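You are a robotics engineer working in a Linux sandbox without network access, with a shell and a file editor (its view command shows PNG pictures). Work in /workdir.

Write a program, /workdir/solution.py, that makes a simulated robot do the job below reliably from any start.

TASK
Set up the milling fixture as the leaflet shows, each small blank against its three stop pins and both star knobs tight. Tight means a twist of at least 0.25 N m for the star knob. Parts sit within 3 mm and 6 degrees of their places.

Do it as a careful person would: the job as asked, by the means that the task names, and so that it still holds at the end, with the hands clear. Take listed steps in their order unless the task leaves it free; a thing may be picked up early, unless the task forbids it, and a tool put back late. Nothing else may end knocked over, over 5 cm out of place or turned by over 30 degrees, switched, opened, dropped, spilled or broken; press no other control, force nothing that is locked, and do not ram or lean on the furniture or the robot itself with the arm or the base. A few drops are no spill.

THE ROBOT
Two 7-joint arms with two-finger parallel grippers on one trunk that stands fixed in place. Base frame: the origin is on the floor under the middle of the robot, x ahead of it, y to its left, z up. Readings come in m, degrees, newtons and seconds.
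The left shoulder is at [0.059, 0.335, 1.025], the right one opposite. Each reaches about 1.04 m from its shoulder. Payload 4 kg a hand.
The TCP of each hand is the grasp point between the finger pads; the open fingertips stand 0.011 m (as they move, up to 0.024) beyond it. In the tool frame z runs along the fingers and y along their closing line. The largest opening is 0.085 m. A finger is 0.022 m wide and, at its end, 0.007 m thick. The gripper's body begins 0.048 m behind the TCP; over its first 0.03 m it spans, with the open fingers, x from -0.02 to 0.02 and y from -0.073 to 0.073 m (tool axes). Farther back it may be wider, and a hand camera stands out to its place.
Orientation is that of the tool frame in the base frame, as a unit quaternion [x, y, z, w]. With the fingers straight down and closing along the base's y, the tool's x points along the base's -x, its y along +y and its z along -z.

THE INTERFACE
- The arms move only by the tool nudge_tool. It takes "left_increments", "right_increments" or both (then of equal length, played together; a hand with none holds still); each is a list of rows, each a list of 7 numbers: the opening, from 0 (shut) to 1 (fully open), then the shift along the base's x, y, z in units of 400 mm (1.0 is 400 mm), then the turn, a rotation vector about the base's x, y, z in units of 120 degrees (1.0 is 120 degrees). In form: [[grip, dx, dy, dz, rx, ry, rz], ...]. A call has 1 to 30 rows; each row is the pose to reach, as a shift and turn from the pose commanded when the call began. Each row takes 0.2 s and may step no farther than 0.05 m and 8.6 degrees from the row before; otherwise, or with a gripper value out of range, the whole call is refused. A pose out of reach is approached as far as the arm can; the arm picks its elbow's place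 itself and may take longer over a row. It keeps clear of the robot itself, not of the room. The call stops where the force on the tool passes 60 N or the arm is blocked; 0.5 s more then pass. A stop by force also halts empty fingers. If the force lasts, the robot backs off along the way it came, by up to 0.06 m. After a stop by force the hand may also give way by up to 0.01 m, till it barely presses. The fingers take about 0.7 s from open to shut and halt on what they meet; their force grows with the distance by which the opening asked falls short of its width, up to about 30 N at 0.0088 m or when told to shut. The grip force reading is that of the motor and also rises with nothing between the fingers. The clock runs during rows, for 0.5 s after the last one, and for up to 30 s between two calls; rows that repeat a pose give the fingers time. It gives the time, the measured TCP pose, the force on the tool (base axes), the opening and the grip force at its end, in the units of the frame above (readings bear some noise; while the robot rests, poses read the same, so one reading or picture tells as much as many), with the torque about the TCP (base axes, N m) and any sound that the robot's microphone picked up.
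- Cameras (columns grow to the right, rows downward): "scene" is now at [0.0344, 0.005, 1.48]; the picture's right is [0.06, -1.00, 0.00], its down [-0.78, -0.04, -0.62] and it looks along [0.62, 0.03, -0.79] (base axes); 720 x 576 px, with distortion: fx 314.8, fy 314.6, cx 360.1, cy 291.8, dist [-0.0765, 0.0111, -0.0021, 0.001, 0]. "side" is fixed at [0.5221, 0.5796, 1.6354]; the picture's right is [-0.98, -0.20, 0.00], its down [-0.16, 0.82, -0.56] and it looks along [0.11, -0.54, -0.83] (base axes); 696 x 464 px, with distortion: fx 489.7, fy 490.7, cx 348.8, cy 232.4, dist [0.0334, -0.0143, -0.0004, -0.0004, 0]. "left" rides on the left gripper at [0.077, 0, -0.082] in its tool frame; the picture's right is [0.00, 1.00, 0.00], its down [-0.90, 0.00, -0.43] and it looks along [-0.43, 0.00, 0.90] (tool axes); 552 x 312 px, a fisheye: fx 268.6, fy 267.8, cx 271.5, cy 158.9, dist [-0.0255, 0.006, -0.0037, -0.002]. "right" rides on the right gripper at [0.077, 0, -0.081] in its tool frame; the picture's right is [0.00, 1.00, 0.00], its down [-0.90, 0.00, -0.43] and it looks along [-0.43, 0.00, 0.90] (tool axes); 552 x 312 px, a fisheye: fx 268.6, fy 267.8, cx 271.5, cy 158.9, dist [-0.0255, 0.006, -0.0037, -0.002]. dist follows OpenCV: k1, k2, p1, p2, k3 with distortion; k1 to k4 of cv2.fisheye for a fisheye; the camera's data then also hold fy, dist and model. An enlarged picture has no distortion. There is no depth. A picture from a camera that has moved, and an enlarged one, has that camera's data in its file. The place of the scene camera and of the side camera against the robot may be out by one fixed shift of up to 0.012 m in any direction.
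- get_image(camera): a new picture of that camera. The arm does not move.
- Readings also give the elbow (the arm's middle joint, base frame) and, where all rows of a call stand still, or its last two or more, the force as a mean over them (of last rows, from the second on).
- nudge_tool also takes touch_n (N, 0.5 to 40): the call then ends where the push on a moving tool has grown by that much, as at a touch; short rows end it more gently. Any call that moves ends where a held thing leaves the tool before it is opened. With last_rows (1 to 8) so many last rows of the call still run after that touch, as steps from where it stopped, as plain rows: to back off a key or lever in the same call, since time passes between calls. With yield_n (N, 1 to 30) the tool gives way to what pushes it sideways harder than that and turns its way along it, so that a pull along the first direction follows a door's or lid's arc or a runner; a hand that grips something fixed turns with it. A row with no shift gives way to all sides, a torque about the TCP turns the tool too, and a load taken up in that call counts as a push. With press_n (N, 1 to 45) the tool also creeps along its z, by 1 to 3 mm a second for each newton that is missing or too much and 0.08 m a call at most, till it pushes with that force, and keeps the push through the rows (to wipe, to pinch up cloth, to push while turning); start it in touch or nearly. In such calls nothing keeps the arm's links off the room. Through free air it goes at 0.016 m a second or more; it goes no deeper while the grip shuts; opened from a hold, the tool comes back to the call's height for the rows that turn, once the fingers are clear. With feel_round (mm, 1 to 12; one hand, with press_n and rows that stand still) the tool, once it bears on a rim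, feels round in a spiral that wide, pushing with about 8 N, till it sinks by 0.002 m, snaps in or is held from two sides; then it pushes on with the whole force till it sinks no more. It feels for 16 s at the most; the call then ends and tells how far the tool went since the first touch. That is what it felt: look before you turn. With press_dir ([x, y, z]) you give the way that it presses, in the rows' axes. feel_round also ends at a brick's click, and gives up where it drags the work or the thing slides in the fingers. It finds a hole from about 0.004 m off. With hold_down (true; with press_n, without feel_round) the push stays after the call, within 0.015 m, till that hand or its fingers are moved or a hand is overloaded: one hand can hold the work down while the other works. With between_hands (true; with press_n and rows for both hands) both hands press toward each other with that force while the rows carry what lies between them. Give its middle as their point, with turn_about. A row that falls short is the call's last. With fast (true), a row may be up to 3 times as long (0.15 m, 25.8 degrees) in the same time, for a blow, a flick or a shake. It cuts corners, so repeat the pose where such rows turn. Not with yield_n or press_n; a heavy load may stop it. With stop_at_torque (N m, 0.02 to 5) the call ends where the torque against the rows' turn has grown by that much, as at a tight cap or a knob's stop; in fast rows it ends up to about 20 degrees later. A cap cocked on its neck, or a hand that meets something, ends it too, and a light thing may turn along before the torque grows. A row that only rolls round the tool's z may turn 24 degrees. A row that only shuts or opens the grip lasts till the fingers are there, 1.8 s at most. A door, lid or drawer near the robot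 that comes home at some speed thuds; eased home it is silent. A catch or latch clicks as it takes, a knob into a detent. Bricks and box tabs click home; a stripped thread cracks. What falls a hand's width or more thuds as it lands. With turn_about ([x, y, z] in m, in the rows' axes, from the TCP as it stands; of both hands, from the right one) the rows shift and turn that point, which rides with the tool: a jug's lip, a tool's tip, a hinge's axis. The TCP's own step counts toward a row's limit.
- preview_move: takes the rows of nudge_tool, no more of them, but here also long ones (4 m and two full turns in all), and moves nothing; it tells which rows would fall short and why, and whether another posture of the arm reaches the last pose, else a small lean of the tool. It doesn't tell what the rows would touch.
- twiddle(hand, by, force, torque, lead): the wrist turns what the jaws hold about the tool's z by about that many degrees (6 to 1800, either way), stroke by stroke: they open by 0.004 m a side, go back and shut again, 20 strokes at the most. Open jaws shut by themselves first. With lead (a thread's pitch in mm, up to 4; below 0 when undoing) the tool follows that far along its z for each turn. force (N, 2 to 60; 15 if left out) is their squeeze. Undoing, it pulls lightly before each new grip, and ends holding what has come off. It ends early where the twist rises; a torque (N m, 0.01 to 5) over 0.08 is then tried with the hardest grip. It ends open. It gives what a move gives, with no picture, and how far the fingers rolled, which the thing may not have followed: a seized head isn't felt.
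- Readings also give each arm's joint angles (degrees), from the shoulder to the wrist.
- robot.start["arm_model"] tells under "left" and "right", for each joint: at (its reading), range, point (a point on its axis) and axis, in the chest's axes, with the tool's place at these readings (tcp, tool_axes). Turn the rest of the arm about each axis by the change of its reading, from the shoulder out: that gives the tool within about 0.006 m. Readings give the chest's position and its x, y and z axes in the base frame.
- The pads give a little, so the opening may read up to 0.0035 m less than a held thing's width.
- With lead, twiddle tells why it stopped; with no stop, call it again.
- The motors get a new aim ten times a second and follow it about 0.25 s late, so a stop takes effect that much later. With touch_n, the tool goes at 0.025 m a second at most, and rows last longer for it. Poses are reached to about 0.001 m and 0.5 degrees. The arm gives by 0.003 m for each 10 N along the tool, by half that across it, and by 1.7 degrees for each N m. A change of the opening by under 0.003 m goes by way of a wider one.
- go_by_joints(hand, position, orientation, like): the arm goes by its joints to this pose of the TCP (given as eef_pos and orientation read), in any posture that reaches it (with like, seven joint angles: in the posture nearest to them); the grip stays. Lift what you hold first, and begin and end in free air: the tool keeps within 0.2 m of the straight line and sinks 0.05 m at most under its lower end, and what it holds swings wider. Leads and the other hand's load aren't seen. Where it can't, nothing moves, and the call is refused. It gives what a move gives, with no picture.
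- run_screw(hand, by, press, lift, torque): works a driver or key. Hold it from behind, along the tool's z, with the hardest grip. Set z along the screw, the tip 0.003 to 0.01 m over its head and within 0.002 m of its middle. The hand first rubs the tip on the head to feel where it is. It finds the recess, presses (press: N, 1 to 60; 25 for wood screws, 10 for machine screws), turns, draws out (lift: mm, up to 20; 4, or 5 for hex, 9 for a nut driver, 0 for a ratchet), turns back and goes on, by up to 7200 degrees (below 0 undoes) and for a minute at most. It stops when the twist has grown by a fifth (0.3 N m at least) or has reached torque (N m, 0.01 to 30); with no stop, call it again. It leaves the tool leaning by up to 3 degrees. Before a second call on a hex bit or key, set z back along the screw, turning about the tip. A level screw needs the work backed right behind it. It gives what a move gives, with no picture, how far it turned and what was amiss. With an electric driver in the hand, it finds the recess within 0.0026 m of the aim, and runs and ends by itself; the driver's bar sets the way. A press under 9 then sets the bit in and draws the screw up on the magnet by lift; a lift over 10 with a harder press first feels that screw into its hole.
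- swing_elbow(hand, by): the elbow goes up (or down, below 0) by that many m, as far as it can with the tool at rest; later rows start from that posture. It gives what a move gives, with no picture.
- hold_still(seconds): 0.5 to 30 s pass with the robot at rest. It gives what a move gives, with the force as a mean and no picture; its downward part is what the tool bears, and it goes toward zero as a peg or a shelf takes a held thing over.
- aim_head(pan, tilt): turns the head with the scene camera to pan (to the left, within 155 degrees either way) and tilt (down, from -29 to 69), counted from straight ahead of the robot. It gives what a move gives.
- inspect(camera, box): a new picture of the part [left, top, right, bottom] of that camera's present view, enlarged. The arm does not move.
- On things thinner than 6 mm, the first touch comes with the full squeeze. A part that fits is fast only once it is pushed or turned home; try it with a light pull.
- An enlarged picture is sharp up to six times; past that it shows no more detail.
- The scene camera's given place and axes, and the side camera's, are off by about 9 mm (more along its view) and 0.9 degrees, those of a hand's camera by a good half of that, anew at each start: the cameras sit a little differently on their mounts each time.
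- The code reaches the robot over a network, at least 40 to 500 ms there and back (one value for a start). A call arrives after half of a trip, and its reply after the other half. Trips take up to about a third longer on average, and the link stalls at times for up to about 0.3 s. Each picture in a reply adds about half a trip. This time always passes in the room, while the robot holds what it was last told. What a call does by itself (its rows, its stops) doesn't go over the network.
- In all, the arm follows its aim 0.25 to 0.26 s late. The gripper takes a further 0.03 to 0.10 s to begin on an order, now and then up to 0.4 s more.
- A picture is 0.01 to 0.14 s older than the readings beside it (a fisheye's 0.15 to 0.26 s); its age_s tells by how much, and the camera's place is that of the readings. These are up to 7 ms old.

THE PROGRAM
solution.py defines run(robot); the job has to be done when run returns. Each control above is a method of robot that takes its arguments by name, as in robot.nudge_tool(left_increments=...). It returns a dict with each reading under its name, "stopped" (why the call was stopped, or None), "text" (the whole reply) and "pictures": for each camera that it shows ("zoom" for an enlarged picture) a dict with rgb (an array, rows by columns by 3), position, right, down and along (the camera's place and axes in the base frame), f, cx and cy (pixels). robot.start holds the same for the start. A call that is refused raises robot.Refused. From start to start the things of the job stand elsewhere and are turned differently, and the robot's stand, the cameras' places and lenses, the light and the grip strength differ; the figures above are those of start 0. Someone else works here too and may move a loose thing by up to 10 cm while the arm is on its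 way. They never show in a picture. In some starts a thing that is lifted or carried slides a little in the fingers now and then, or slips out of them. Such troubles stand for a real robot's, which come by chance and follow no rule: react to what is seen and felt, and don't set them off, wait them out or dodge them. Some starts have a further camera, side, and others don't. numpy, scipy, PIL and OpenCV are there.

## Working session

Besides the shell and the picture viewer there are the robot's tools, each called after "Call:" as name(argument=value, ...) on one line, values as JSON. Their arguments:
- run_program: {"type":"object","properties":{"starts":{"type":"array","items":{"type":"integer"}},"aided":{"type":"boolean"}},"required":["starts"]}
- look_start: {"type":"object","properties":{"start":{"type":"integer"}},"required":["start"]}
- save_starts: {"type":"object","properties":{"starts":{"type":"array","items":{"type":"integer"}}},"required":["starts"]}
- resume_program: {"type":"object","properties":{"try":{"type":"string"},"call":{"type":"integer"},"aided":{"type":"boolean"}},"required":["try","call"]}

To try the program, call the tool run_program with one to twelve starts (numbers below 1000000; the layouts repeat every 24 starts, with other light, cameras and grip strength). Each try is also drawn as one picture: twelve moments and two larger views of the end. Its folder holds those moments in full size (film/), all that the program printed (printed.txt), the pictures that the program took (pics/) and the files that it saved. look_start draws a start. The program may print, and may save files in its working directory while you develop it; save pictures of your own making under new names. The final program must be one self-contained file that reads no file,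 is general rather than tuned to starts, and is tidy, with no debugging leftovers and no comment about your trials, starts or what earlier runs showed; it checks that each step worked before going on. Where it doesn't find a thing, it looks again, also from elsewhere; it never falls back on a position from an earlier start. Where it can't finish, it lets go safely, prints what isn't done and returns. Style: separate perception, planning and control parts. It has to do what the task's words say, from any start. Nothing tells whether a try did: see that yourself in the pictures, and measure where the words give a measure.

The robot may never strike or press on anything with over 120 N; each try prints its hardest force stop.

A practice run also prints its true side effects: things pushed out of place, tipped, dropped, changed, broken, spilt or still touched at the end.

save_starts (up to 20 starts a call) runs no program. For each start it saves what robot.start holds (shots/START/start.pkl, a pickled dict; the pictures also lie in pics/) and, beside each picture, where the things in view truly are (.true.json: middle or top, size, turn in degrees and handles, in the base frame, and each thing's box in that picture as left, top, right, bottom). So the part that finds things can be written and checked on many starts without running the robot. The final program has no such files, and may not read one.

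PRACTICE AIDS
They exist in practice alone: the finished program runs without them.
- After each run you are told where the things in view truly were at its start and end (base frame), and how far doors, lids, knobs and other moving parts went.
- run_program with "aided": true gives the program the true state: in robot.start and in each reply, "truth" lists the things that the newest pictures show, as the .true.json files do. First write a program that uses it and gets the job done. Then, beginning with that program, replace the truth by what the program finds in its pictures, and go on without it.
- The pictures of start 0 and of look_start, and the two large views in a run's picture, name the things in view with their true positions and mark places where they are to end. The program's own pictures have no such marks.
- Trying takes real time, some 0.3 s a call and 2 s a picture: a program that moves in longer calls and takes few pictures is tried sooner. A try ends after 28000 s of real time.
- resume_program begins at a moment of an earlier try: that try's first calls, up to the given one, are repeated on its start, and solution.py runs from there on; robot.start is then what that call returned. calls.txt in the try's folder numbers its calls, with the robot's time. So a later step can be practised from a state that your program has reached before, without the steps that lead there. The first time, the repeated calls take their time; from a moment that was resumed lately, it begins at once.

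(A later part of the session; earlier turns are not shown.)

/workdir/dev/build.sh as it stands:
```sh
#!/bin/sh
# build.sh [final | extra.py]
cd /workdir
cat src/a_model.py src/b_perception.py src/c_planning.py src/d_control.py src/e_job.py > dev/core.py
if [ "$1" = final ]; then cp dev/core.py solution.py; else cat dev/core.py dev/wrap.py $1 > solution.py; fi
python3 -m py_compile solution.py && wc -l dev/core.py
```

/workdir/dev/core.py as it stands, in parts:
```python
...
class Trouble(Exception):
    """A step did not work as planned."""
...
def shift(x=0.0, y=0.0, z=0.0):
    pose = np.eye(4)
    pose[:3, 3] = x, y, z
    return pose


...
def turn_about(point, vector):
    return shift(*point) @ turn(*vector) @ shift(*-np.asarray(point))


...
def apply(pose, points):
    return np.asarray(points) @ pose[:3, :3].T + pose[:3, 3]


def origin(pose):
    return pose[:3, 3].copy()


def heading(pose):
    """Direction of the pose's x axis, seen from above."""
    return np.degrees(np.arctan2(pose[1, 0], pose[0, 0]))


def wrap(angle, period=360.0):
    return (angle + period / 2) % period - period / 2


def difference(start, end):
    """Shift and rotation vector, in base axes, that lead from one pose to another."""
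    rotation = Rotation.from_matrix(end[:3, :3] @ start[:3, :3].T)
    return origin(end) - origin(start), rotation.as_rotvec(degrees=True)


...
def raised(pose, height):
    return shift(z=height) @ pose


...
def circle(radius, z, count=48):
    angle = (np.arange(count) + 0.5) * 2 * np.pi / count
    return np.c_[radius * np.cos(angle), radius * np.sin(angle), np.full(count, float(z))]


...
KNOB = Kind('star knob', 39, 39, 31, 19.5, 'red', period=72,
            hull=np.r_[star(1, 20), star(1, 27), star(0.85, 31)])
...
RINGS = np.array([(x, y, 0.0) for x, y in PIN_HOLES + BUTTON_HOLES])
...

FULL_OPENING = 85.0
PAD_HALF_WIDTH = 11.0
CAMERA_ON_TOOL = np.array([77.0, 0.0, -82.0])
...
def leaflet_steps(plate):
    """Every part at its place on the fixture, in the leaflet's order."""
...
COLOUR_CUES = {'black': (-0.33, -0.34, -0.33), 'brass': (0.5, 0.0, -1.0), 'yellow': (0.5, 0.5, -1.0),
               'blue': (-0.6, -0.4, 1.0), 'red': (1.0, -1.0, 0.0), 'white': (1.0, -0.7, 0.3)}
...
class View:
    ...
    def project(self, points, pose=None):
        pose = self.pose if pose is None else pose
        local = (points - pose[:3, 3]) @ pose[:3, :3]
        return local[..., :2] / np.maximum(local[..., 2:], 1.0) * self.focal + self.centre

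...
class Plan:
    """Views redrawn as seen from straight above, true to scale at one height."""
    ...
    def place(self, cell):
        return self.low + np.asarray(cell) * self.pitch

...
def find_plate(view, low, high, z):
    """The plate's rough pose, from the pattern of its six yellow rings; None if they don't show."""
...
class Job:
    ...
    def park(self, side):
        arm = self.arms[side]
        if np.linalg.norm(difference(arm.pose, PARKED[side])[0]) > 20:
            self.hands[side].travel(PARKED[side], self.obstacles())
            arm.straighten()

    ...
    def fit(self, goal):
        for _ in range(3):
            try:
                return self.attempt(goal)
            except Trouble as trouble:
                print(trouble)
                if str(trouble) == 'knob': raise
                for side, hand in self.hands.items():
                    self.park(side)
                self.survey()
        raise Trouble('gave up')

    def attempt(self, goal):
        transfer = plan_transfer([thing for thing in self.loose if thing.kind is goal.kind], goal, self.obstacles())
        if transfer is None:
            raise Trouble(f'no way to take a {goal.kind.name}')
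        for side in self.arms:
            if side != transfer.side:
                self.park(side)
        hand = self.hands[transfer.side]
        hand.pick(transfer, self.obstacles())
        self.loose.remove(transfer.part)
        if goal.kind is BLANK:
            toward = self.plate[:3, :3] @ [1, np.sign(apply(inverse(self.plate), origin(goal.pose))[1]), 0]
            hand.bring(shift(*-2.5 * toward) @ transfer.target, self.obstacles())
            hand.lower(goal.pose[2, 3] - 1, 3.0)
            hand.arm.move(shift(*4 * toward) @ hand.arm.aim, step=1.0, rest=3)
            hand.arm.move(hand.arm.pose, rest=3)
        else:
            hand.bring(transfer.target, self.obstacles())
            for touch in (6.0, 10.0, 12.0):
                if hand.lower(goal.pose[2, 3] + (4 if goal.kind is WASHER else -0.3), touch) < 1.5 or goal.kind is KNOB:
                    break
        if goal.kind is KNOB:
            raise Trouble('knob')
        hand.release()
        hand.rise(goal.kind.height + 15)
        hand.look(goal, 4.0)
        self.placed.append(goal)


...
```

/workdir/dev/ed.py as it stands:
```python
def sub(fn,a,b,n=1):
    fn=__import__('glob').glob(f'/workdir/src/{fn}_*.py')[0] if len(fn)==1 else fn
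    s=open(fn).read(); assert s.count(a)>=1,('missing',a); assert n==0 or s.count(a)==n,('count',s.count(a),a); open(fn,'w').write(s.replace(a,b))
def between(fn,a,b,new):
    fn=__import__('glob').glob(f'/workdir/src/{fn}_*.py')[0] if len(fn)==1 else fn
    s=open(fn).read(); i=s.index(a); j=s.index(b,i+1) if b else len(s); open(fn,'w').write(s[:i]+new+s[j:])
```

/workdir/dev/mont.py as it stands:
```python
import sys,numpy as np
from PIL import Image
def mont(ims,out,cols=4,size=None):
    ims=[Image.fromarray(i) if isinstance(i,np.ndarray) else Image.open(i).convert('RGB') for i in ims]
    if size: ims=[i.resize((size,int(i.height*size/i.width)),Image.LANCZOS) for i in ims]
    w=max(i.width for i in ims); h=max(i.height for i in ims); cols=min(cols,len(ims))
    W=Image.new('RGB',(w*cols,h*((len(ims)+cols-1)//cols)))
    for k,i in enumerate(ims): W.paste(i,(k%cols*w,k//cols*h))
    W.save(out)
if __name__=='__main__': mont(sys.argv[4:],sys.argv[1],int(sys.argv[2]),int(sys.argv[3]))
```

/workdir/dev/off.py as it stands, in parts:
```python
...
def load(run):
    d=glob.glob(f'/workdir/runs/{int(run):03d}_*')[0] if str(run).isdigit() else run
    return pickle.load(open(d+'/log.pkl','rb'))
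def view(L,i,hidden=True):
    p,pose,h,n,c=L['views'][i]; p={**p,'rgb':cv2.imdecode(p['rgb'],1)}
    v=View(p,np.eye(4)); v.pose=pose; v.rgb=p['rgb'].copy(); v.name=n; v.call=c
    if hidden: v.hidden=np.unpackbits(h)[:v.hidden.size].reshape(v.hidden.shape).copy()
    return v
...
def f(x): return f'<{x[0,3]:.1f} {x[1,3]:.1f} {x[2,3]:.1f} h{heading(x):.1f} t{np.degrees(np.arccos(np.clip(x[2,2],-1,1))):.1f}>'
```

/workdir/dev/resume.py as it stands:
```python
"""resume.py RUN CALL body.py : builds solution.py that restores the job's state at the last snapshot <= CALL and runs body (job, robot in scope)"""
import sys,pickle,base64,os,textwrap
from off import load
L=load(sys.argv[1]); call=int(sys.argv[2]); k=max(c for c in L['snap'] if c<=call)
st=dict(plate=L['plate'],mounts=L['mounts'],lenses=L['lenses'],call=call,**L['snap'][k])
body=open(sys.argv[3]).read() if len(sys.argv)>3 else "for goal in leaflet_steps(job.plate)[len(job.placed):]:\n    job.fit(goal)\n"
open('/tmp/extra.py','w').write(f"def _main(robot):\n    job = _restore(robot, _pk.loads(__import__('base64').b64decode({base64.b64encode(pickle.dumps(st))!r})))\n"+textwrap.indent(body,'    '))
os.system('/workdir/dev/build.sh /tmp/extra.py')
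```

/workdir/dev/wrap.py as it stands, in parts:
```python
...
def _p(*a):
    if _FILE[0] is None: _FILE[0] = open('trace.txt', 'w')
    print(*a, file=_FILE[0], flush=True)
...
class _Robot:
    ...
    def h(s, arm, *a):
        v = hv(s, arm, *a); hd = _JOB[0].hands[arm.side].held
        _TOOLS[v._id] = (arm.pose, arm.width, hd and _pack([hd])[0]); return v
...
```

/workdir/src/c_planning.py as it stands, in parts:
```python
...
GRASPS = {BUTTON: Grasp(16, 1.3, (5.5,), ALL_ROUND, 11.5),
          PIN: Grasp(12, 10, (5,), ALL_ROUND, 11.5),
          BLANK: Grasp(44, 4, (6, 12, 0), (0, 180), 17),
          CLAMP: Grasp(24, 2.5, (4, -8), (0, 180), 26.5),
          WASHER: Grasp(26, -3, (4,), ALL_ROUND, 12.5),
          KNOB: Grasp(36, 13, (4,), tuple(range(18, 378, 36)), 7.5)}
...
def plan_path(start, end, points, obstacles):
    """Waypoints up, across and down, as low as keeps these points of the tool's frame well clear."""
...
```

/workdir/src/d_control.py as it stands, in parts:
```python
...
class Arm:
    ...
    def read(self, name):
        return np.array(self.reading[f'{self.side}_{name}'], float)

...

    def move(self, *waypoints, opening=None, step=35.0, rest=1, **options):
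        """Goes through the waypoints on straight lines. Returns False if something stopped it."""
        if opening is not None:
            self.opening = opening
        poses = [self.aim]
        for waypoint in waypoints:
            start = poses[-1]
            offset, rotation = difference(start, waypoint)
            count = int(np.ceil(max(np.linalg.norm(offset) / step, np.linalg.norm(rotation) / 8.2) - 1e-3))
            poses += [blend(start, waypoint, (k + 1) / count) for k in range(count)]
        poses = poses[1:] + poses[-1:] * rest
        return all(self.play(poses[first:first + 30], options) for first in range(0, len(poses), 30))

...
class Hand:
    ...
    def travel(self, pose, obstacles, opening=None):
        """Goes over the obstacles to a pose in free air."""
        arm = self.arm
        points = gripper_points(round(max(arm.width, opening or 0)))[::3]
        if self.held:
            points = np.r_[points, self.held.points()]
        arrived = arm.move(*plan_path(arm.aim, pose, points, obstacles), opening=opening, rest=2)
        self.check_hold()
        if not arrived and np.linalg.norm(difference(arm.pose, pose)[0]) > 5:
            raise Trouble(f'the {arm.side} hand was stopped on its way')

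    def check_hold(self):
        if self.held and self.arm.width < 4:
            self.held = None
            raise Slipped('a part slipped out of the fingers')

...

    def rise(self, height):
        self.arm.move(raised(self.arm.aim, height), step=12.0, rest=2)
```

```bash
cd /workdir && cat > dev/tr.sh <<'E'
#!/bin/sh
# compact trace filter
sed "s/{'touch_n': \([0-9.]*\)}/tn\1/; s/{'press_n': \([0-9.]*\)[^}]*}/pr\1/; s/ t[0-9.]* \([lr]\) / \1/; s/  */ /g" | grep -v '>> bring\|>> lower' | cut -c1-${1:-220}
E
chmod +x dev/tr.sh; sed -n '/= lower/,$p' runs/012_start1/trace.txt | grep -v 'truth \(rest\|stop\)' | dev/tr.sh 300 | head -70
```

```text
 = lower 815.73 6.00 -> 7.53 0.0s
310 r n7 g0 d[0.5 3.1 0. ] pr3.0 <753.2 41.7 862.0 h-6.5 t22.0> F [-3. -1.2 3. ] T [0.02, 0.04, -0.01] w35.7/43 
 stroke 0 [-0.5 -0.2 7. ] -6.514132962368912
311 r n2 g50 d[0. 0. 0.] <753.2 41.7 862.0 h-6.5 t22.1> F [ 0.2 -0.1 0.2] T [-0.01, 0.01, 0.0] w50.7/0 
312 r n11 g50 d[ 1.2 -5.8 0. ] <755.2 35.7 860.8 h65.7 t22.3> F [0.1 0.2 0.1] T [-0.01, 0.03, 0.04] w50.7/0 
313 r n2 g0 d[0. 0. 0.] <754.2 36.5 860.8 h65.7 t22.3> F [-0.6 0.3 0.8] T [0.03, 0.03, 0.02] w36.3/43 
314 r n12 g0 d[-1.2 5.6 0. ] pr3.0 <752.8 41.4 860.5 h-6.3 t22.1> F [-2.6 1.6 2.1] T [-0.01, 0.08, 0.04] w36.0/42 
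 stroke 1 [-0.8 -0.4 5.5] -6.320235047333997
315 r n2 g50 d[0. 0. 0.] <753.3 41.1 859.0 h-6.3 t22.1> F [-0.5 0.3 0.5] T [-0.03, 0.02, -0.01] w49.6/0 
316 r n11 g50 d[ 1.5 -5.2 0. ] <755.0 35.4 858.2 h65.7 t22.3> F [-0.4 0.2 -0.6] T [0.03, -0.03, -0.02] w49.6/0 
317 r n2 g0 d[0. 0. 0.] <754.0 36.0 858.9 h65.8 t22.2> F [-2.2 -0.1 0.5] T [-0.04, -0.12, 0.0] w36.0/42 
318 r n12 g0 d[-1.3 5.5 0. ] pr3.0 <752.6 41.8 858.5 h-6.1 t22.1> F [-4.6 -0.9 2.1] T [-0.08, 0.05, -0.02] w36.0/42 
 stroke 2 [-1. 0.1 3.5] -6.101467143281824
319 r n2 g50 d[0. 0. 0.] <752.6 41.8 858.6 h-6.2 t22.1> F [-0.2 -0.1 -0.1] T [0.0, -0.02, 0.01] w50.1/0 
320 r n11 g50 d[ 1.8 -5.6 0. ] <755.1 35.0 855.8 h65.7 t22.5> F [0.7 0.8 0.5] T [0.0, 0.02, 0.0] w50.1/0 
321 r n2 g0 d[0. 0. 0.] <753.8 35.5 855.9 h65.9 t22.4> F [-2.2 -0.2 0.7] T [0.02, -0.14, 0.0] w36.0/42 
322 r n12 g0 d[-1.8 5.5 0. ] pr3.0 <751.9 41.7 855.7 h-6.3 t22.2> F [-5. 0.5 2.2] T [-0.03, 0.05, 0.01] w36.0/42 
 stroke 3 [-1.6 -0.1 0.7] -6.3216133485347346
323 r n2 g50 d[0. 0. 0.] <751.9 41.7 855.8 h-6.3 t22.2> F [ 0.1 -0.1 -0.1] T [0.01, -0.01, -0.01] w50.5/0 
324 r n11 g50 d[ 2.7 -5.7 0. ] <756.3 34.9 854.4 h65.6 t22.2> F [0.7 0.8 0. ] T [-0.03, 0.01, 0.01] w50.5/0 
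325 r n2 g0 d[0. 0. 0.] <754.1 36.3 854.6 h65.9 t22.2> F [-1.8 1. 0.6] T [0.12, 0.11, -0.02] w36.1/42 
326 r n12 g0 d[-2.3 5.1 0. ] pr3.0 <752.6 41.7 854.2 h-6.2 t22.2> F [-3.2 1.4 2.3] T [0.22, 0.1, 0.03] w36.1/43 
 stroke 4 [-0.9 0.1 -0.8] -6.247847001786329
327 r n2 g50 d[0. 0. 0.] <753.5 39.6 851.9 h-6.2 t22.4> F [-0.6 0.3 0.3] T [0.01, 0.01, 0.02] w50.4/0 
328 r n11 g50 d[ 2.4 -3.8 0. ] <756.0 36.0 852.0 h65.7 t22.3> F [-0.4 -0.4 0.3] T [0.01, 0.0, -0.03] w50.4/0 
329 r n2 g0 d[0. 0. 0.] <754.3 36.9 852.3 h65.6 t22.3> F [-2.2 -0.2 1. ] T [0.01, 0.07, -0.06] w35.3/42 
330 r n12 g0 d[-1.3 4.4 0. ] pr3.0 <753.3 41.8 852.1 h-6.2 t22.3> F [-3.6 0.6 2.6] T [-0.02, 0.04, -0.03] w35.3/43 
 stroke 5 [-0.1 0.2 -2.9] -6.249455551248371
331 r n2 g50 d[0. 0. 0.] <753.3 41.8 852.1 h-6.2 t22.3> F [-0.1 0.2 0.1] T [0.02, 0.02, 0.03] w49.9/0 
332 r n11 g50 d[ 1.4 -4.7 0. ] <756.3 35.0 850.8 h65.7 t22.5> F [0.8 0.1 0.6] T [0.05, 0.02, 0.02] w49.9/0 
333 r n2 g0 d[0. 0. 0.] <754.0 35.7 850.0 h65.9 t22.2> F [-3.4 -0.6 0.5] T [0.0, 0.02, 0.03] w36.7/43 
334 r n12 g0 d[-1.8 4.6 0. ] pr3.0 <751.9 41.5 849.8 h-6.0 t22.2> F [-3.3 0.5 2.4] T [-0.08, 0.03, 0.04] w36.7/43 
 stroke 6 [-1.6 -0.1 -5.2] -6.00535954740453
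335 r n2 g50 d[0. 0. 0.] <751.9 41.6 849.9 h-6.1 t22.2> F [-0.2 -0.1 -0.1] T [0.01, -0.01, 0.01] w50.4/0 
336 r n11 g50 d[ 2.7 -5. 0. ] <755.3 34.3 846.8 h65.9 t22.1> F [-0.4 -0.6 0.1] T [-0.01, -0.01, -0.01] w50.4/0 
337 r n2 g0 d[0. 0. 0.] <753.6 34.8 847.8 h66.0 t22.1> F [-4.1 -1.1 1.7] T [-0.02, -0.18, 0.01] w35.8/44 
338 r n12 g0 d[-2.6 4.5 0. ] pr3.0 <751.3 41.6 847.6 h-6.0 t22.1> F [-2.8 2.4 2.6] T [-0.24, -0.01, 0.05] w35.8/43 
 stroke 7 [-2.3 -0.1 -7.4] -5.980260349641955
339 r n2 g50 d[0. 0. 0.] <751.3 41.7 847.7 h-6.0 t22.2> F [-0.2 0. -0.1] T [-0.03, 0.02, 0.01] w50.3/0 
340 r n11 g50 d[ 3.7 -5. 0. ] <757.2 32.9 845.0 h65.6 t22.1> F [-0.3 -0.2 -0.3] T [0.01, 0.02, 0.03] w50.3/0 
341 r n2 g0 d[0. 0. 0.] <754.1 35.7 845.9 h65.9 t22.2> F [-3.5 0.4 1.4] T [0.13, 0.06, -0.03] w36.0/43 
342 r n12 g0 d[-3.8 4.2 0. ] pr3.0 <751.9 41.5 845.8 h-6.0 t22.3> F [-0.6 3.4 1.8] T [0.12, 0.09, 0.02] w36.0/43 
 stroke 8 [-1.5 -0. -9.2] -6.030724442423991
343 r n2 g50 d[0. 0. 0.] <751.9 41.6 845.8 h-6.0 t22.3> F [ 0. 0. -0.1] T [-0.01, 0.02, 0.01] w50.7/0 
344 r n11 g50 d[ 4.4 -4.6 0. ] <757.3 32.6 842.9 h66.0 t22.1> F [-0.2 -0.8 0.2] T [-0.01, 0.01, 0.01] w50.7/0 
345 r n2 g0 d[0. 0. 0.] <754.2 34.9 843.9 h65.8 t22.2> F [-4.5 0.3 1.4] T [-0.02, 0.05, 0.07] w37.0/43 
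346 r n12 g0 d[-4.5 4.1 0. ] pr3.0 <751.2 41.2 843.5 h-5.8 t22.2> F [-0.7 4.9 2.4] T [-0.3, 0.09, 0.04] w37.0/43 
 stroke 9 [ -2.3 -0.4 -11.5] -5.762815336835869
347 r n2 g50 d[0. 0. 0.] <751.2 41.3 843.5 h-5.7 t22.2> F [-0.1 0.2 0.1] T [0.01, -0.01, 0.01] w50.0/0 
348 r n11 g50 d[ 5.5 -4.4 0. ] <757.7 31.3 841.6 h65.8 t22.1> F [ 0. -0.2 -0.9] T [0.02, 0.01, 0.03] w50.0/0 
349 r n2 g0 d[0. 0. 0.] <753.9 34.5 841.7 h66.0 t22.2> F [-5.7 -0.3 1.7] T [0.01, 0.14, 0.02] w36.4/43 
350 r n12 g0 d[-8.1 6.1 0. ] pr3.0 <750.4 41.4 841.2 h-6.1 t22.3> F [3. 4.7 1.9] T [-0.04, -0.08, 0.03] w36.4/43 
 stroke 10 [ -3. -0.2 -13.8] -6.128168905335008
351 r n2 g50 d[0. 0. 0.] <750.5 41.4 841.2 h-6.1 t22.3> F [0.1 0.2 0.1] T [-0.03, -0.02, -0.01] w50.3/0 
352 r n11 g50 d[ 5.1 -7.8 0. ] <754.3 29.3 838.0 h66.0 t22.1> F [-0.6 0.4 0.4] T [-0.01, -0.04, -0.03] w50.3/0 
353 r n2 g0 d[0. 0. 0.] <751.3 30.6 838.6 h65.9 t22.3> F [-4. -0.3 1.4] T [0.04, 0.13, 0.03] w34.0/43 
354 r n12 g0 d[-7.7 10.7 0. ] pr3.0 <746.3 42.5 838.1 h-6.3 t22.3> F [-0.4 2.2 3.1] T [-0.06, 0.05, 0.04] w33.6/43 
 stroke 11 [ -7.1 0.8 -16.9] -6.346874377842765
355 r n2 g50 d[0. 0. 0.] <746.7 40.2 835.1 h-6.3 t22.3> F [-0. 0.3 0.7] T [0.02, 0.0, 0.03] w49.9/0 
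 truth small blank [0.726, 0.085, 0.786] yaw -90.0 tilt 0 
356 r n11 g50 d[11. -9.9 0. ] <756.4 30.4 835.9 h65.7 t22.1> F [-0.4 -0.4 0. ] T [0.0, -0.01, 0.0] w49.9/0 
357 r n2 g0 d[0. 0. 0.] <753.2 33.2 836.4 h65.9 t22.1> F [-4.8 -0.2 1.3] T [0.0, -0.11, 0.05] w36.6/42 
358 r n12 g0 d[-9. 7.1 0. ] pr3.0 <748.4 42.0 835.8 h-6.0 t22.2> F [2.4 5.8 2.5] T [-0.05, -0.07, 0.1] w35.3/40 
 stroke 12 [ -5.1 0.5 -19.2] -6.029083332720385
359 r n2 g50 d[0. 0. 0.] <748.4 42.1 835.8 h-5.9 t22.2> F [ 0.2 -0. 0.2] T [0.03, 0.01, 0.01] w49.6/0 
360 r n11 g50 d[ 7. -10.7 0. ] <755.2 26.2 832.4 h65.8 t22.1> F [0.5 0.1 0.7] T [0.01, 0.01, 0.0] w49.6/0 
 truth bridge clamp [0.758, 0.04, 0.803] yaw -86.0 tilt 0 
361 r n2 g0 d[0. 0. 0.] <751.6 27.3 832.7 h66.2 t22.2> F [-5.9 -1.4 1.5] T [-0.01, -0.06, 0.15] w29.2/43 
362 r n12 g0 d[-11.2 12. 0. ] pr3.0 <743.7 38.0 832.2 h8.5 t22.9> F [0.1 0.3 0.4] T [-0.28, -0.01, 0.1] w29.2/43 STOP the torque grew by the amount asked 
 truth small blank [0.726, -0.005, 0.786] yaw -90.0 tilt 0 
```

```bash
cd /workdir/dev && cat > /tmp/body.py <<'E'
goal = leaflet_steps(job.plate)[18]
try: job.attempt(goal)
except Trouble: pass
hand = [h for h in job.hands.values() if h.held][0]; arm = hand.arm
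axis = origin(goal.pose)
home = shift(*(axis - origin(arm.pose @ hand.held.pose))) @ arm.pose
def at(angle, up): return raised(turn_about(axis, (0, 0, angle)) @ home, up)
def arc(a, b, up): 
    return [at(x, up) for x in np.linspace(a, b, int(abs(b - a) / 8.1) + 2)[1:]]
def where(): return origin(arm.pose @ hand.held.pose) - axis
a = 0; up = 7.5
for k in range(40):
    if k < 3: ok = arm.move(*arc(a, -36, up), press_n=3.0, press_dir=[0, 0, -1], stop_at_torque=0.2, rest=2)
    else: ok = arm.move(*arc(a, -36, up), stop_at_torque=0.2, rest=2)
    _p('   stroke', k, where(), heading(arm.pose))
    if not ok: break
    arm.move(opening=48, rest=2)
    if k < 3: arm.aim = arm.pose
    up = max(2, up - 0.3)
    arm.move(*arc(-36, 36, up))
    arm.move(opening=0, rest=2)
    a = 36
for k in range(8):
    arm.move(turn_about(axis, (0, 0, -1.5)) @ arm.aim, rest=3)
    if arm.read('wrist_torque')[2] > 0.5: break
E
python3 resume.py ../runs/011_start1 298 /tmp/body.py
```

```text
1089 dev/core.py
```

Call:
resume_program(try="011_start1", call=298, aided=true)

```text
start 1: the program ran to its end; ended at 746 s after 125 calls; force stops 0; side effects: fx knob1 is still touched; picture: runs/013_start1/film.png
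truly, at the start (base frame, m): rest button middle [0.583, 0.357, 0.759], turned -94.0 degrees; rest button middle [0.579, 0.311, 0.759], turned -94.0 degrees; rest button middle [0.576, 0.265, 0.759], turned -94.0 degrees; rest button middle [0.629, 0.353, 0.759], turned -94.0 degrees; rest button middle [0.625, 0.308, 0.759], turned -94.0 degrees; rest button middle [0.622, 0.262, 0.759], turned -94.0 degrees; stop pin middle [0.562, -0.176, 0.767], turned -80.0 degrees; stop pin middle [0.57, -0.221, 0.767], turned -80.0 degrees; stop pin middle [0.578, -0.267, 0.767], turned -80.0 degrees; stop pin middle [0.607, -0.168, 0.767], turned -80.0 degrees; stop pin middle [0.615, -0.213, 0.767], turned -80.0 degrees; stop pin middle [0.624, -0.259, 0.767], turned -80.0 degrees; small blank middle [0.726, 0.21, 0.75], turned -88.0 degrees; bridge clamp middle [0.753, 0.302, 0.747], turned 25.0 degrees; thick washer middle [0.568, 0.083, 0.754], turned -102.0 degrees; small blank middle [0.73, -0.174, 0.75], turned -96.0 degrees
truly, at the end (base frame, m): stop pin middle [0.689, -0.033, 0.773], turned -31.0 degrees; stop pin middle [0.782, -0.004, 0.773], turned -59.0 degrees; stop pin middle [0.759, -0.033, 0.773], turned -76.0 degrees; stop pin middle [0.759, 0.113, 0.773], turned -43.0 degrees; stop pin middle [0.782, 0.084, 0.773], turned -48.0 degrees; stop pin middle [0.689, 0.113, 0.773], turned -43.0 degrees; small blank middle [0.727, -0.005, 0.786], turned -90.0 degrees; bridge clamp middle [0.756, 0.041, 0.803], turned -90.0 degrees; thick washer middle [0.757, 0.04, 0.812], turned -120.0 degrees; small blank middle [0.726, 0.085, 0.786], turned -90.0 degrees; bridge clamp middle [0.694, 0.039, 0.803], turned 91.0 degrees; thick washer middle [0.694,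 0.041, 0.813], turned -119.0 degrees; star knob middle [0.543, 0.185, 0.755], turned -74.0 degrees; star knob middle [0.757, 0.041, 0.83], turned -161.0 degrees; washer rest middle [0.562, 0.055, 0.746], turned -102.0 degrees; fixture leaflet middle [1.003, 0.056, 0.873], turned -87.0 degrees
real 238s cpu 1s
```

```bash
cd /workdir && sed -n '/= lower/,$p' runs/013_start1/trace.txt | grep -v 'truth \(rest\|stop\)' | dev/tr.sh 300 | grep -v 'g48\|n2 g0\|stroke' | sed "s/{'stop_at[^}]*}//; s/d\[[^]]*\]//"; ls runs/013_start1
```

```text
 = lower 815.73 6.00 -> 7.29 0.0s
311 r n7 g0  pr3.0 <752.3 41.9 861.4 h-6.0 t21.8> F [-2.9 -1.3 2.2] T [-0.01, 0.07, 0.03] w35.6/43 
315 r n11 g0  pr3.0 <752.2 41.8 860.5 h-6.3 t21.8> F [-3.7 0.4 2.6] T [-0.04, 0.06, 0.03] w36.1/43 
319 r n11 g0  pr3.0 <752.1 41.6 859.5 h-6.2 t21.7> F [-4.5 -0.8 3.1] T [0.14, 0.19, 0.01] w35.8/42 
323 r n11 g0   <751.5 41.7 859.8 h-5.9 t21.8> F [-3.3 -0.1 0.2] T [-0.04, 0.11, -0.02] w36.1/43 
327 r n11 g0   <752.4 41.5 859.9 h-6.1 t21.8> F [-1.9 -0.2 -1.1] T [-0.01, 0.19, 0.0] w36.4/42 
331 r n11 g0   <751.8 41.7 860.5 h-6.2 t21.7> F [-6.1 -1.3 1.9] T [0.15, 0.2, 0.01] w35.6/43 
335 r n11 g0   <751.8 41.6 859.8 h-6.3 t21.7> F [-4.7 -1.1 0.7] T [0.14, 0.18, -0.06] w36.2/42 
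339 r n11 g0   <752.3 41.6 859.8 h-6.1 t21.8> F [-2. 1.1 0.6] T [-0.04, 0.11, 0.0] w35.9/43 
343 r n11 g0   <752.0 41.6 859.6 h-5.9 t21.6> F [-5.4 -0.8 1.1] T [-0.06, 0.16, -0.01] w36.3/43 
347 r n11 g0   <752.5 41.8 859.6 h-6.2 t21.9> F [-3.2 -1.8 0.5] T [0.01, 0.06, 0.03] w36.0/43 
351 r n11 g0   <752.3 41.5 858.9 h-6.2 t21.6> F [-4.2 -1.1 0.6] T [-0.06, 0.16, 0.0] w35.7/44 
355 r n11 g0   <752.3 41.4 858.5 h-6.6 t21.8> F [-2.8 -1. -0. ] T [-0.07, 0.14, -0.02] w36.5/43 
359 r n11 g0   <752.6 41.3 859.0 h-6.1 t21.6> F [-3.3 -0.5 0.4] T [0.04, 0.12, 0.01] w36.1/43 
363 r n11 g0   <752.8 41.5 858.0 h-6.1 t21.6> F [-1.2 0.5 0.1] T [0.28, 0.09, -0.02] w36.2/43 
367 r n11 g0   <751.7 41.5 857.6 h-6.2 t21.9> F [-2.4 -1. 0.2] T [0.01, 0.1, 0.0] w36.3/42 
371 r n11 g0   <751.7 41.5 857.2 h-6.1 t21.6> F [-4.5 -1.3 0.9] T [-0.07, 0.18, 0.0] w35.6/43 
375 r n11 g0   <751.4 41.8 857.3 h-6.4 t21.7> F [-4.4 -2.4 1. ] T [0.27, 0.15, -0.07] w36.4/43 
379 r n11 g0   <753.1 41.4 856.8 h-6.4 t21.9> F [-2.2 -1.6 -0.1] T [-0.04, -0.03, -0.03] w35.9/43 
383 r n11 g0   <752.6 41.7 856.6 h-6.3 t21.7> F [-2.4 -0.4 -0. ] T [-0.02, 0.06, -0.02] w36.4/43 
387 r n11 g0   <753.1 41.4 857.0 h-6.5 t21.8> F [-2.8 -0.6 0.4] T [-0.04, 0.03, -0.01] w36.4/43 
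391 r n11 g0   <752.5 41.4 857.2 h-6.2 t21.7> F [-2.5 -2.5 1. ] T [0.0, -0.02, 0.02] w35.9/43 
395 r n11 g0   <751.7 41.5 855.9 h-6.3 t21.8> F [-4.5 -1.6 1. ] T [-0.14, 0.16, 0.0] w36.8/43 
399 r n11 g0   <751.6 41.6 856.1 h-6.2 t21.6> F [-3.7 -1.7 0.6] T [-0.06, 0.09, 0.0] w36.1/42 
403 r n11 g0   <752.4 41.6 856.7 h-6.2 t21.8> F [-3. -1.2 0.4] T [0.02, 0.0, 0.01] w36.4/43 
407 r n11 g0   <752.6 41.6 857.2 h-6.1 t21.8> F [-2.9 -1.1 0.2] T [-0.02, 0.02, 0.04] w36.4/43 
411 r n11 g0   <752.4 41.4 856.2 h-6.2 t21.9> F [-3.1 -1.1 0.2] T [0.04, -0.02, 0.11] w35.5/42 
 truth small blank [0.726, 0.085, 0.786] yaw -90.0 tilt 0 
415 r n11 g0   <752.5 38.3 856.6 h31.6 t21.8> F [-2.1 1.6 0.3] T [-0.16, -0.11, -0.11] w36.5/42 STOP the torque grew by the amount asked 
416 r n4 g0  <752.5 38.4 856.6 h30.5 t21.8> F [-0.3 0.1 0.1] T [-0.01, 0.04, 0.17] w36.5/43 
417 r n4 g0  <752.5 38.5 856.6 h29.1 t21.8> F [-0.1 0.3 0. ] T [0.07, 0.06, 0.13] w36.5/42 
418 r n4 g0  <752.4 38.6 856.6 h27.8 t21.8> F [ 0.5 -0.2 -0.1] T [-0.07, -0.05, 0.28] w36.5/43 
419 r n4 g0  <752.4 38.7 856.6 h26.2 t21.8> F [ 0.7 -0.1 0.5] T [0.05, -0.01, 0.23] w36.5/43 
420 r n4 g0  <752.4 39.1 856.6 h24.7 t21.8> F [ 0.2 0.1 -0.1] T [-0.05, -0.01, 0.21] w36.5/43 
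421 r n4 g0  <752.4 39.2 856.6 h23.2 t21.7> F [0.4 0. 0.1] T [0.09, 0.06, 0.17] w36.5/43 
422 r n4 g0  <752.4 39.3 856.7 h21.8 t21.8> F [ 0.3 -0.1 0.3] T [0.0, -0.01, 0.22] w36.5/42 
423 r n4 g0  <752.5 39.5 856.7 h20.1 t21.8> F [ 0.7 -0.6 -0.1] T [0.05, 0.06, 0.15] w36.5/43 
calls.txt
film
film.png
log.pkl
pics
printed.txt
solution.py
trace.txt
```

```bash
cd /workdir/dev && tail -2 ../runs/013_start1/calls.txt; cat > /tmp/body.py <<'E'
goal = leaflet_steps(job.plate)[18]
arm = job.arms['right']
axis = origin(goal.pose) - [0.8, 0, 0]
start = arm.pose
def at(angle): return turn_about(axis, (0, 0, angle)) @ start
def arc(a, b): 
    return [at(x) for x in np.linspace(a, b, int(abs(b - a) / 8.1) + 2)[1:]]
a = 0
for k in range(30):
    if a <= -30:
        arm.move(opening=48, rest=2); job.cameras.hand(arm, axis + [0, 0, 25], 40); arm.move(*arc(a, a + 72)); a += 72; arm.move(opening=0, rest=2)
    a -= 6
    arm.move(at(a + 3), at(a), rest=4)
    if arm.read('wrist_torque')[2] > 0.7: break
print(arm.reading['text'])
arm.move(opening=48, rest=2); job.cameras.hand(arm, axis + [0, 0, 25], 40)
arm.move(raised(arm.aim, 50))
job.park('right')
E
python3 resume.py ../runs/011_start1 423 /tmp/body.py
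```

```text
422 744.8 s nudge_tool
423 746.2 s nudge_tool
1089 dev/core.py
```

Call:
resume_program(try="013_start1", call=423, aided=true)

```text
start 1: the program ran to its end; ended at 776 s after 18 calls; force stops 0; side effects: none; picture: runs/014_start1/film.png
truly, at the start (base frame, m): rest button middle [0.583, 0.357, 0.759], turned -94.0 degrees; rest button middle [0.579, 0.311, 0.759], turned -94.0 degrees; rest button middle [0.576, 0.265, 0.759], turned -94.0 degrees; rest button middle [0.629, 0.353, 0.759], turned -94.0 degrees; rest button middle [0.625, 0.308, 0.759], turned -94.0 degrees; rest button middle [0.622, 0.262, 0.759], turned -94.0 degrees; stop pin middle [0.562, -0.176, 0.767], turned -80.0 degrees; stop pin middle [0.57, -0.221, 0.767], turned -80.0 degrees; stop pin middle [0.578, -0.267, 0.767], turned -80.0 degrees; stop pin middle [0.607, -0.168, 0.767], turned -80.0 degrees; stop pin middle [0.615, -0.213, 0.767], turned -80.0 degrees; stop pin middle [0.624, -0.259, 0.767], turned -80.0 degrees; small blank middle [0.726, 0.21, 0.75], turned -88.0 degrees; bridge clamp middle [0.753, 0.302, 0.747], turned 25.0 degrees; thick washer middle [0.568, 0.083, 0.754], turned -102.0 degrees; small blank middle [0.73, -0.174, 0.75], turned -96.0 degrees
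truly, at the end (base frame, m): rest button middle [0.689, 0.08, 0.765], turned -105.0 degrees; rest button middle [0.723, -0.014, 0.764], turned -75.0 degrees; rest button middle [0.755, 0.08, 0.764], turned -120.0 degrees; stop pin middle [0.689, -0.033, 0.773], turned -31.0 degrees; stop pin middle [0.782, -0.004, 0.773], turned -59.0 degrees; stop pin middle [0.759, -0.033, 0.773], turned -76.0 degrees; stop pin middle [0.759, 0.113, 0.773], turned -43.0 degrees; stop pin middle [0.782, 0.084, 0.773], turned -48.0 degrees; stop pin middle [0.689, 0.113, 0.773], turned -43.0 degrees; small blank middle [0.727, -0.005, 0.786], turned -90.0 degrees; bridge clamp middle [0.756, 0.041, 0.803], turned -90.0 degrees; thick washer middle [0.757, 0.041, 0.812], turned -120.0 degrees; small blank middle [0.726, 0.085, 0.786], turned -90.0 degrees; bridge clamp middle [0.694, 0.039, 0.803], turned 91.0 degrees; thick washer middle [0.694, 0.041, 0.813], turned -119.0 degrees; star knob middle [0.543, 0.185, 0.755], turned -74.0 degrees
t: 769.3
left_eef_pos: [0.5002, 0.4495, 1.0001]
left_orientation: [0.983, 0.129, 0.131, -0.015]
left_force: [0.4, 0.1, 0.0]
left_mean force: [0.16, -0.05, 0.13]
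left_wrist_torque: [-0.02, 0.01, 0.0]
left_gripper_width: 0.0327
left_gripper_force: 0.1
left_joint angles: [-16.3, 12.7, -0.8, 103.0, -0.1, 49.2, 0.5]
left_elbow: [0.1503, 0.3618, 1.4341]
right_eef_pos: [0.7532, 0.0383, 0.8565]
right_orientation: [0.942, 0.275, 0.183, -0.055]
right_force: [1.8, -2.8, 0.3]
right_mean force: [1.19, -2.5, 0.26]
right_wrist_torque: [-0.22, -0.1, 0.73]
right_gripper_width: 0.0369
right_gripper_force: 43.1
right_joint angles: [25.2, 61.0, -5.4, 45.2, 3.0, 52.0, 4.3]
right_elbow: [0.3953, -0.1793, 1.2308]
right joints allow a turn about the tool's z of: [200.0, -190.0]
chest position: [-0.0002, -0.0002, 1.0247]
chest axes: [[1.0, 0.0, 0.0], [0.0, 1.0, 0.0001], [0.0, -0.0001, 1.0]]
head pan, tilt: [14.3, 54.9]
real 71s cpu 1s
```

```bash
cd /workdir && cat runs/014_start1/trace.txt | grep -v 'truth \(rest\|stop\)' | dev/tr.sh 300 | sed "s/{'stop_at[^}]*}//; s/d\[[^]]*\]//"
```

```text
424 r n6 g0  <752.5 39.9 856.9 h14.2 t21.8> F [ 0.1 -0.1 0.1] T [0.04, 0.04, 0.23] w36.4/43 
 truth small blank [0.727, -0.005, 0.786] yaw -90.0 tilt 0 
 truth bridge clamp [0.756, 0.041, 0.803] yaw -90.0 tilt 0 
 truth thick washer [0.757, 0.04, 0.812] yaw -120.0 tilt 0 
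 truth small blank [0.726, 0.085, 0.786] yaw -90.0 tilt 0 
 truth bridge clamp [0.694, 0.039, 0.803] yaw 91.0 tilt 0 
 truth thick washer [0.694, 0.041, 0.813] yaw -119.0 tilt 0 
 truth star knob [0.543, 0.185, 0.755] yaw -74.0 tilt 0 
425 r n6 g0  <752.6 40.5 856.6 h8.2 t21.6> F [ 0. -0.9 0.1] T [-0.07, -0.04, 0.31] w36.0/43 
426 r n6 g0  <752.9 41.0 856.6 h2.1 t21.7> F [ 0.3 -0.9 0.2] T [0.2, 0.1, 0.16] w36.0/43 
427 r n6 g0  <753.2 41.5 856.8 h-3.6 t21.7> F [ 0.1 -1.2 0.3] T [0.26, 0.14, 0.27] w36.2/43 
428 r n6 g0  <753.5 41.9 856.8 h-9.3 t21.7> F [ 2.8 -0.4 -0.1] T [-0.14, -0.04, 0.5] w36.2/43 
429 r n2 g48  <752.5 41.5 856.6 h-10.4 t21.7> F [ 0.5 -0.3 -0.3] T [0.0, 0.03, 0.01] w47.5/0 
431 r n10 g48  <754.8 36.2 856.6 h61.9 t21.8> F [ 0. 0.2 -1. ] T [0.01, 0.01, -0.02] w47.5/0 
432 r n2 g0  <754.0 36.7 856.9 h61.9 t21.8> F [-0.3 -0. 0.2] T [0.1, 0.02, 0.04] w35.7/42 
433 r n6 g0  <753.7 37.0 856.9 h56.6 t22.0> F [1.6 0.5 0.2] T [-0.1, -0.09, 0.49] w35.7/42 
434 r n6 g0  <753.2 37.0 856.8 h50.7 t22.1> F [ 1.2 -0.3 0. ] T [0.02, 0.03, 0.42] w35.7/42 
435 r n6 g0  <753.1 37.3 856.7 h44.7 t21.8> F [ 0.7 -0.2 0.4] T [0.03, -0.11, 0.68] w36.1/43 
436 r n6 g0  <753.1 37.8 856.6 h38.6 t22.0> F [ 2. -0.6 0. ] T [0.37, 0.13, 0.37] w36.5/43 
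437 r n6 g0  <753.2 38.3 856.5 h32.5 t22.0> F [ 1.2 -2.5 0.3] T [-0.22, -0.1, 0.73] w36.9/43 
438 r n2 g48  <752.9 39.3 856.6 h31.5 t22.1> F [ 0.2 -0.3 0. ] T [-0.01, 0.01, 0.02] w47.8/0 
440 r n3 g48  <752.1 39.6 906.5 h31.5 t21.9> F [ 0.6 -0.8 -0.5] T [0.02, 0.02, 0.03] w47.8/0 
441 r n18 g48  <498.7 -450.7 1002.0 h-15.7 t15.0> F [-0.2 -0.6 0.4] T [0.05, -0.03, -0.01] w47.8/0 q [-7, 12, 9, 103, -3, 49, 3] 
```

```bash
cd /workdir/dev && python3 - <<'E'
from off import *
L=load('../runs/011_start0'); v=view(L,-1); v0=view(L,0); p=L['plate']
print(f(find_plate(v0,(450,-350),(1000,400),765)))
for u in v.project(apply(p,RINGS)): cv2.circle(v.rgb,tuple(np.round(u).astype(int).tolist()),3,(255,0,255),-1)
mont([v0.rgb,v.rgb],'/tmp/m0.png',2,500)
E
```

```text
<752.1 49.0 765.0 h0.0 t0.0>
```

View /tmp/m0.png

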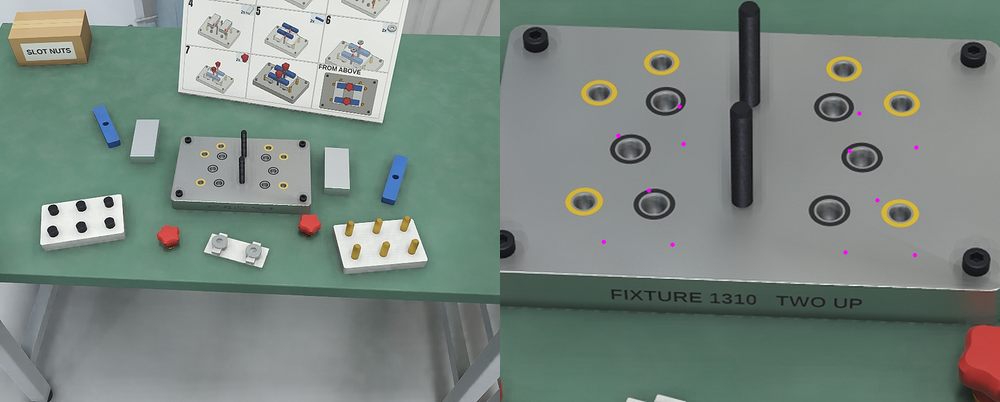

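```bash
cd /workdir/dev && python3 - <<'E'
from off import *
for r in ['011_start0','011_start1','011_start3','011_start5','011_start8','011_start9','008_start2','008_start7','008_start10','008_start11']:
  L=load('../runs/'+r); p=L['plate']; out=[]
  for i in (0,13,1,7):
    v=view(L,i); plan=Plan([v],p[:2,3]-140,p[:2,3]+140,765,1.5)
    yellow = plan.log_rgb @ np.float32(COLOUR_CUES['yellow'])
    spots = (cv2.GaussianBlur(yellow, (0, 0), 3.6) - cv2.GaussianBlur(yellow, (0, 0), 8)) * plan.seen
    rows, columns = np.nonzero((spots == cv2.dilate(spots, np.ones((13, 13)))) & (spots > 0.005))
    out.append(np.round(np.sort(spots[rows,columns])[::-1][:9]*1000).astype(int))
  print(r,*out)
E
```

```text
011_start0 [167 165 158 155 127 126 125 123 118] [247 158 156 152 148 147 143  55  14] [134 130 126 124 123  80  15  14  13] [166 138 137 129 112 111 109  10   7]
011_start1 [139 136 133 132 126 125  12  12  11] [161 156 156 154 153 152  13  11  11] [123 121 119 118 111 111  16   9   7] [132 128 127 126 126 125   8   6   6]
011_start3 [198 177 155 132 130 129 129 127 121] [201 162 159 157 156 152 149 149  39] [197 137 136 134 126 117 100  15  14] [141 133 129 127 124 115 110  28  21]
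011_start5 [161 150 143 112 112 110 109 106 104] [156 154 151 150 148 148 131  11  10] [112 111 105 101  91  87  14  12  12] [153 153 125 123 122 120 119 112  14]
011_start8 [191 186 149 138 136 135 133 132 132] [190 174 164 164 160 159 158 153  13] [176 123 122 120 118 115 109  16  11] [140 134 132 127 125 121 118 114  76]
011_start9 [191 172 113 112 111 109 109 108  13] [251 154 149 148 147 147 145  19  17] [130 130 126 121 120 117  23  18  17] [167 163 131 131 129 120 114 110  15]
008_start2 [171 156 149 149 113 112 112 111 111] [176 157 155 154 152 152 152 150 147] [122 122 121 117 116 116 112  20  18] [133 126 125 123 121 116  10  10   7]
008_start7 [177 162 151 128 127 122 120 118 118] [248 162 161 153 151 144 142  23  18] [129 123 115 112 111  17  12  12  11] [145 133 132 131 127 122 120  13  10]
008_start10 [130 126 124 123 122 120  24  15  15] [157 155 152 150 150 148  24  23  23] [119 116 111 109 107 102   8   8   8] [129 126 126 123 122 120  25  24  23]
008_start11 [251 139 134 131 131 121 121  17  17] [164 163 157 152 151 149  40  39  32] [136 128 125 123 121 120 116  35  33] [132 130 129 118 111 110  42  33  33]
```

```bash
cd /workdir/dev && python3 - <<'E'
from off import *
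L=load('../runs/011_start0'); p=L['plate']; print(f(p))
for i in (13,0):
    v=view(L,i); plan=Plan([v],p[:2,3]-140,p[:2,3]+140,p[2,3],1.5)
    yellow = plan.log_rgb @ np.float32(COLOUR_CUES['yellow'])
    spots = (cv2.GaussianBlur(yellow, (0, 0), 3.6) - cv2.GaussianBlur(yellow, (0, 0), 8)) * plan.seen
    rows, columns = np.nonzero((spots == cv2.dilate(spots, np.ones((13, 13)))) & (spots > 0.03))
    print(plan.place(np.c_[columns,rows])-[752,49])
E
```

```text
<725.0 39.1 764.7 h0.0 t0.0>
[[-130.96 -110.86]
 [ -87.46 -110.86]
 [  38.54  -77.86]
 [ -34.96  -71.86]
 [  62.54  -43.36]
 [  59.54   42.14]
 [ -37.96   76.64]
 [  34.04   76.64]]
[[-126.46 -130.36]
 [-111.46 -122.86]
 [-139.96 -116.86]
 [  35.54  -74.86]
 [ -37.96  -73.36]
 [  59.54  -44.86]
 [  59.54   45.14]
 [ -37.96   75.14]
 [  35.54   75.14]
 [-151.96  108.14]]
```

```bash
cd /workdir/dev && python3 - <<'E'
from ed import *
sub('b',"(cv2.GaussianBlur(yellow, (0, 0), 3.6) - cv2.GaussianBlur(yellow, (0, 0), 8))","(cv2.GaussianBlur(yellow, (0, 0), 4.8) - cv2.GaussianBlur(yellow, (0, 0), 10))")
sub('d','''        arrived = arm.move(*plan_path(arm.aim, pose, points, obstacles), opening=opening, rest=2)
        self.check_hold()
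        if not arrived and np.linalg.norm(difference(arm.pose, pose)[0]) > 5:
            raise Trouble(f'the {arm.side} hand was stopped on its way')
''','''        arrived = arm.move(*plan_path(arm.aim, pose, points, obstacles), opening=opening, rest=2)
        self.check_hold()
        if not arrived and 'left the tool' in arm.reading['text']:
            arrived = arm.move(*plan_path(arm.aim, pose, points, obstacles), rest=2)
            self.check_hold()
        if not arrived and np.linalg.norm(difference(arm.pose, pose)[0]) > 5:
            raise Trouble(f'the {arm.side} hand was stopped on its way')
''')
sub('d','''    def rise(self, height):''','''    def screw_down(self, place):
        """Turns the held knob, which bears on its stud, down to its place and tight, a lobe each stroke."""
        arm = self.arm
        axis = origin(place)
        seated = shift(*axis - origin(arm.pose @ self.held.pose)) @ arm.pose

        def arc(start, end):
            angles = np.linspace(start, end, int(abs(end - start) / 8.1) + 2)[1:]
            return [raised(turn_about(axis, (0, 0, angle)) @ seated, height) for angle in angles]

        self.held = None
        height, angle, twists = GRASPS[KNOB].entry, 0.0, [0.0] * 3
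        for stroke in range(70):
            if angle < -30:
                arm.move(opening=GRASPS[KNOB].width + 12, rest=2)
                arm.move(*arc(angle, angle + KNOB.period))
                arm.move(opening=0.0, rest=2)
                angle += KNOB.period
            height = max(1.0, height - THREAD_PITCH * KNOB.period / 360)
            if max(twists[-2:]) > 0.1:
                arm.move(*arc(angle, angle - 7), rest=3)
            else:
                press = {'press_n': 3.0, 'press_dir': [0, 0, -1]} if stroke < 3 else {}
                if not arm.move(*arc(angle, -KNOB.period / 2), rest=2, stop_at_torque=0.35, **press):
                    twists.append(0.15)
            angle = wrap(heading(arm.pose) - heading(seated))
            twists.append(arm.twist_about(axis))
            if np.mean(twists[-3:]) > TIGHT and min(twists[-3:]) > 0.25:
                return
        raise Trouble('the star knob did not come tight')

    def rise(self, height):''')
sub('d','''    def move(self, *waypoints''','''    def twist_about(self, point):
        """The torque on the tool, in N m, about the upright line through a point."""
        lever = (origin(self.pose) - point) / 1000
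        return self.read('wrist_torque')[2] + np.cross(lever, self.force)[2]

    def move(self, *waypoints''')
sub('a',"FULL_OPENING = 85.0\n","THREAD_PITCH = 1.5\nTIGHT = 0.42                    # N m; well over the 0.25 N m asked, as the reading is unsteady\n\nFULL_OPENING = 85.0\n")
sub('e',"""            raise Trouble('knob')
""","""            hand.screw_down(goal.pose)
""")
sub('e',"""                if str(trouble) == 'knob': raise
                for side, hand in self.hands.items():
""","""                if 'no way' in str(trouble): return
                for side, hand in self.hands.items():
""")
sub('e',"        raise Trouble('gave up')\n","")
sub('e',"shift(*4 * toward)","shift(*3.5 * toward)")
E
./build.sh
```

```text
1130 dev/core.py
```

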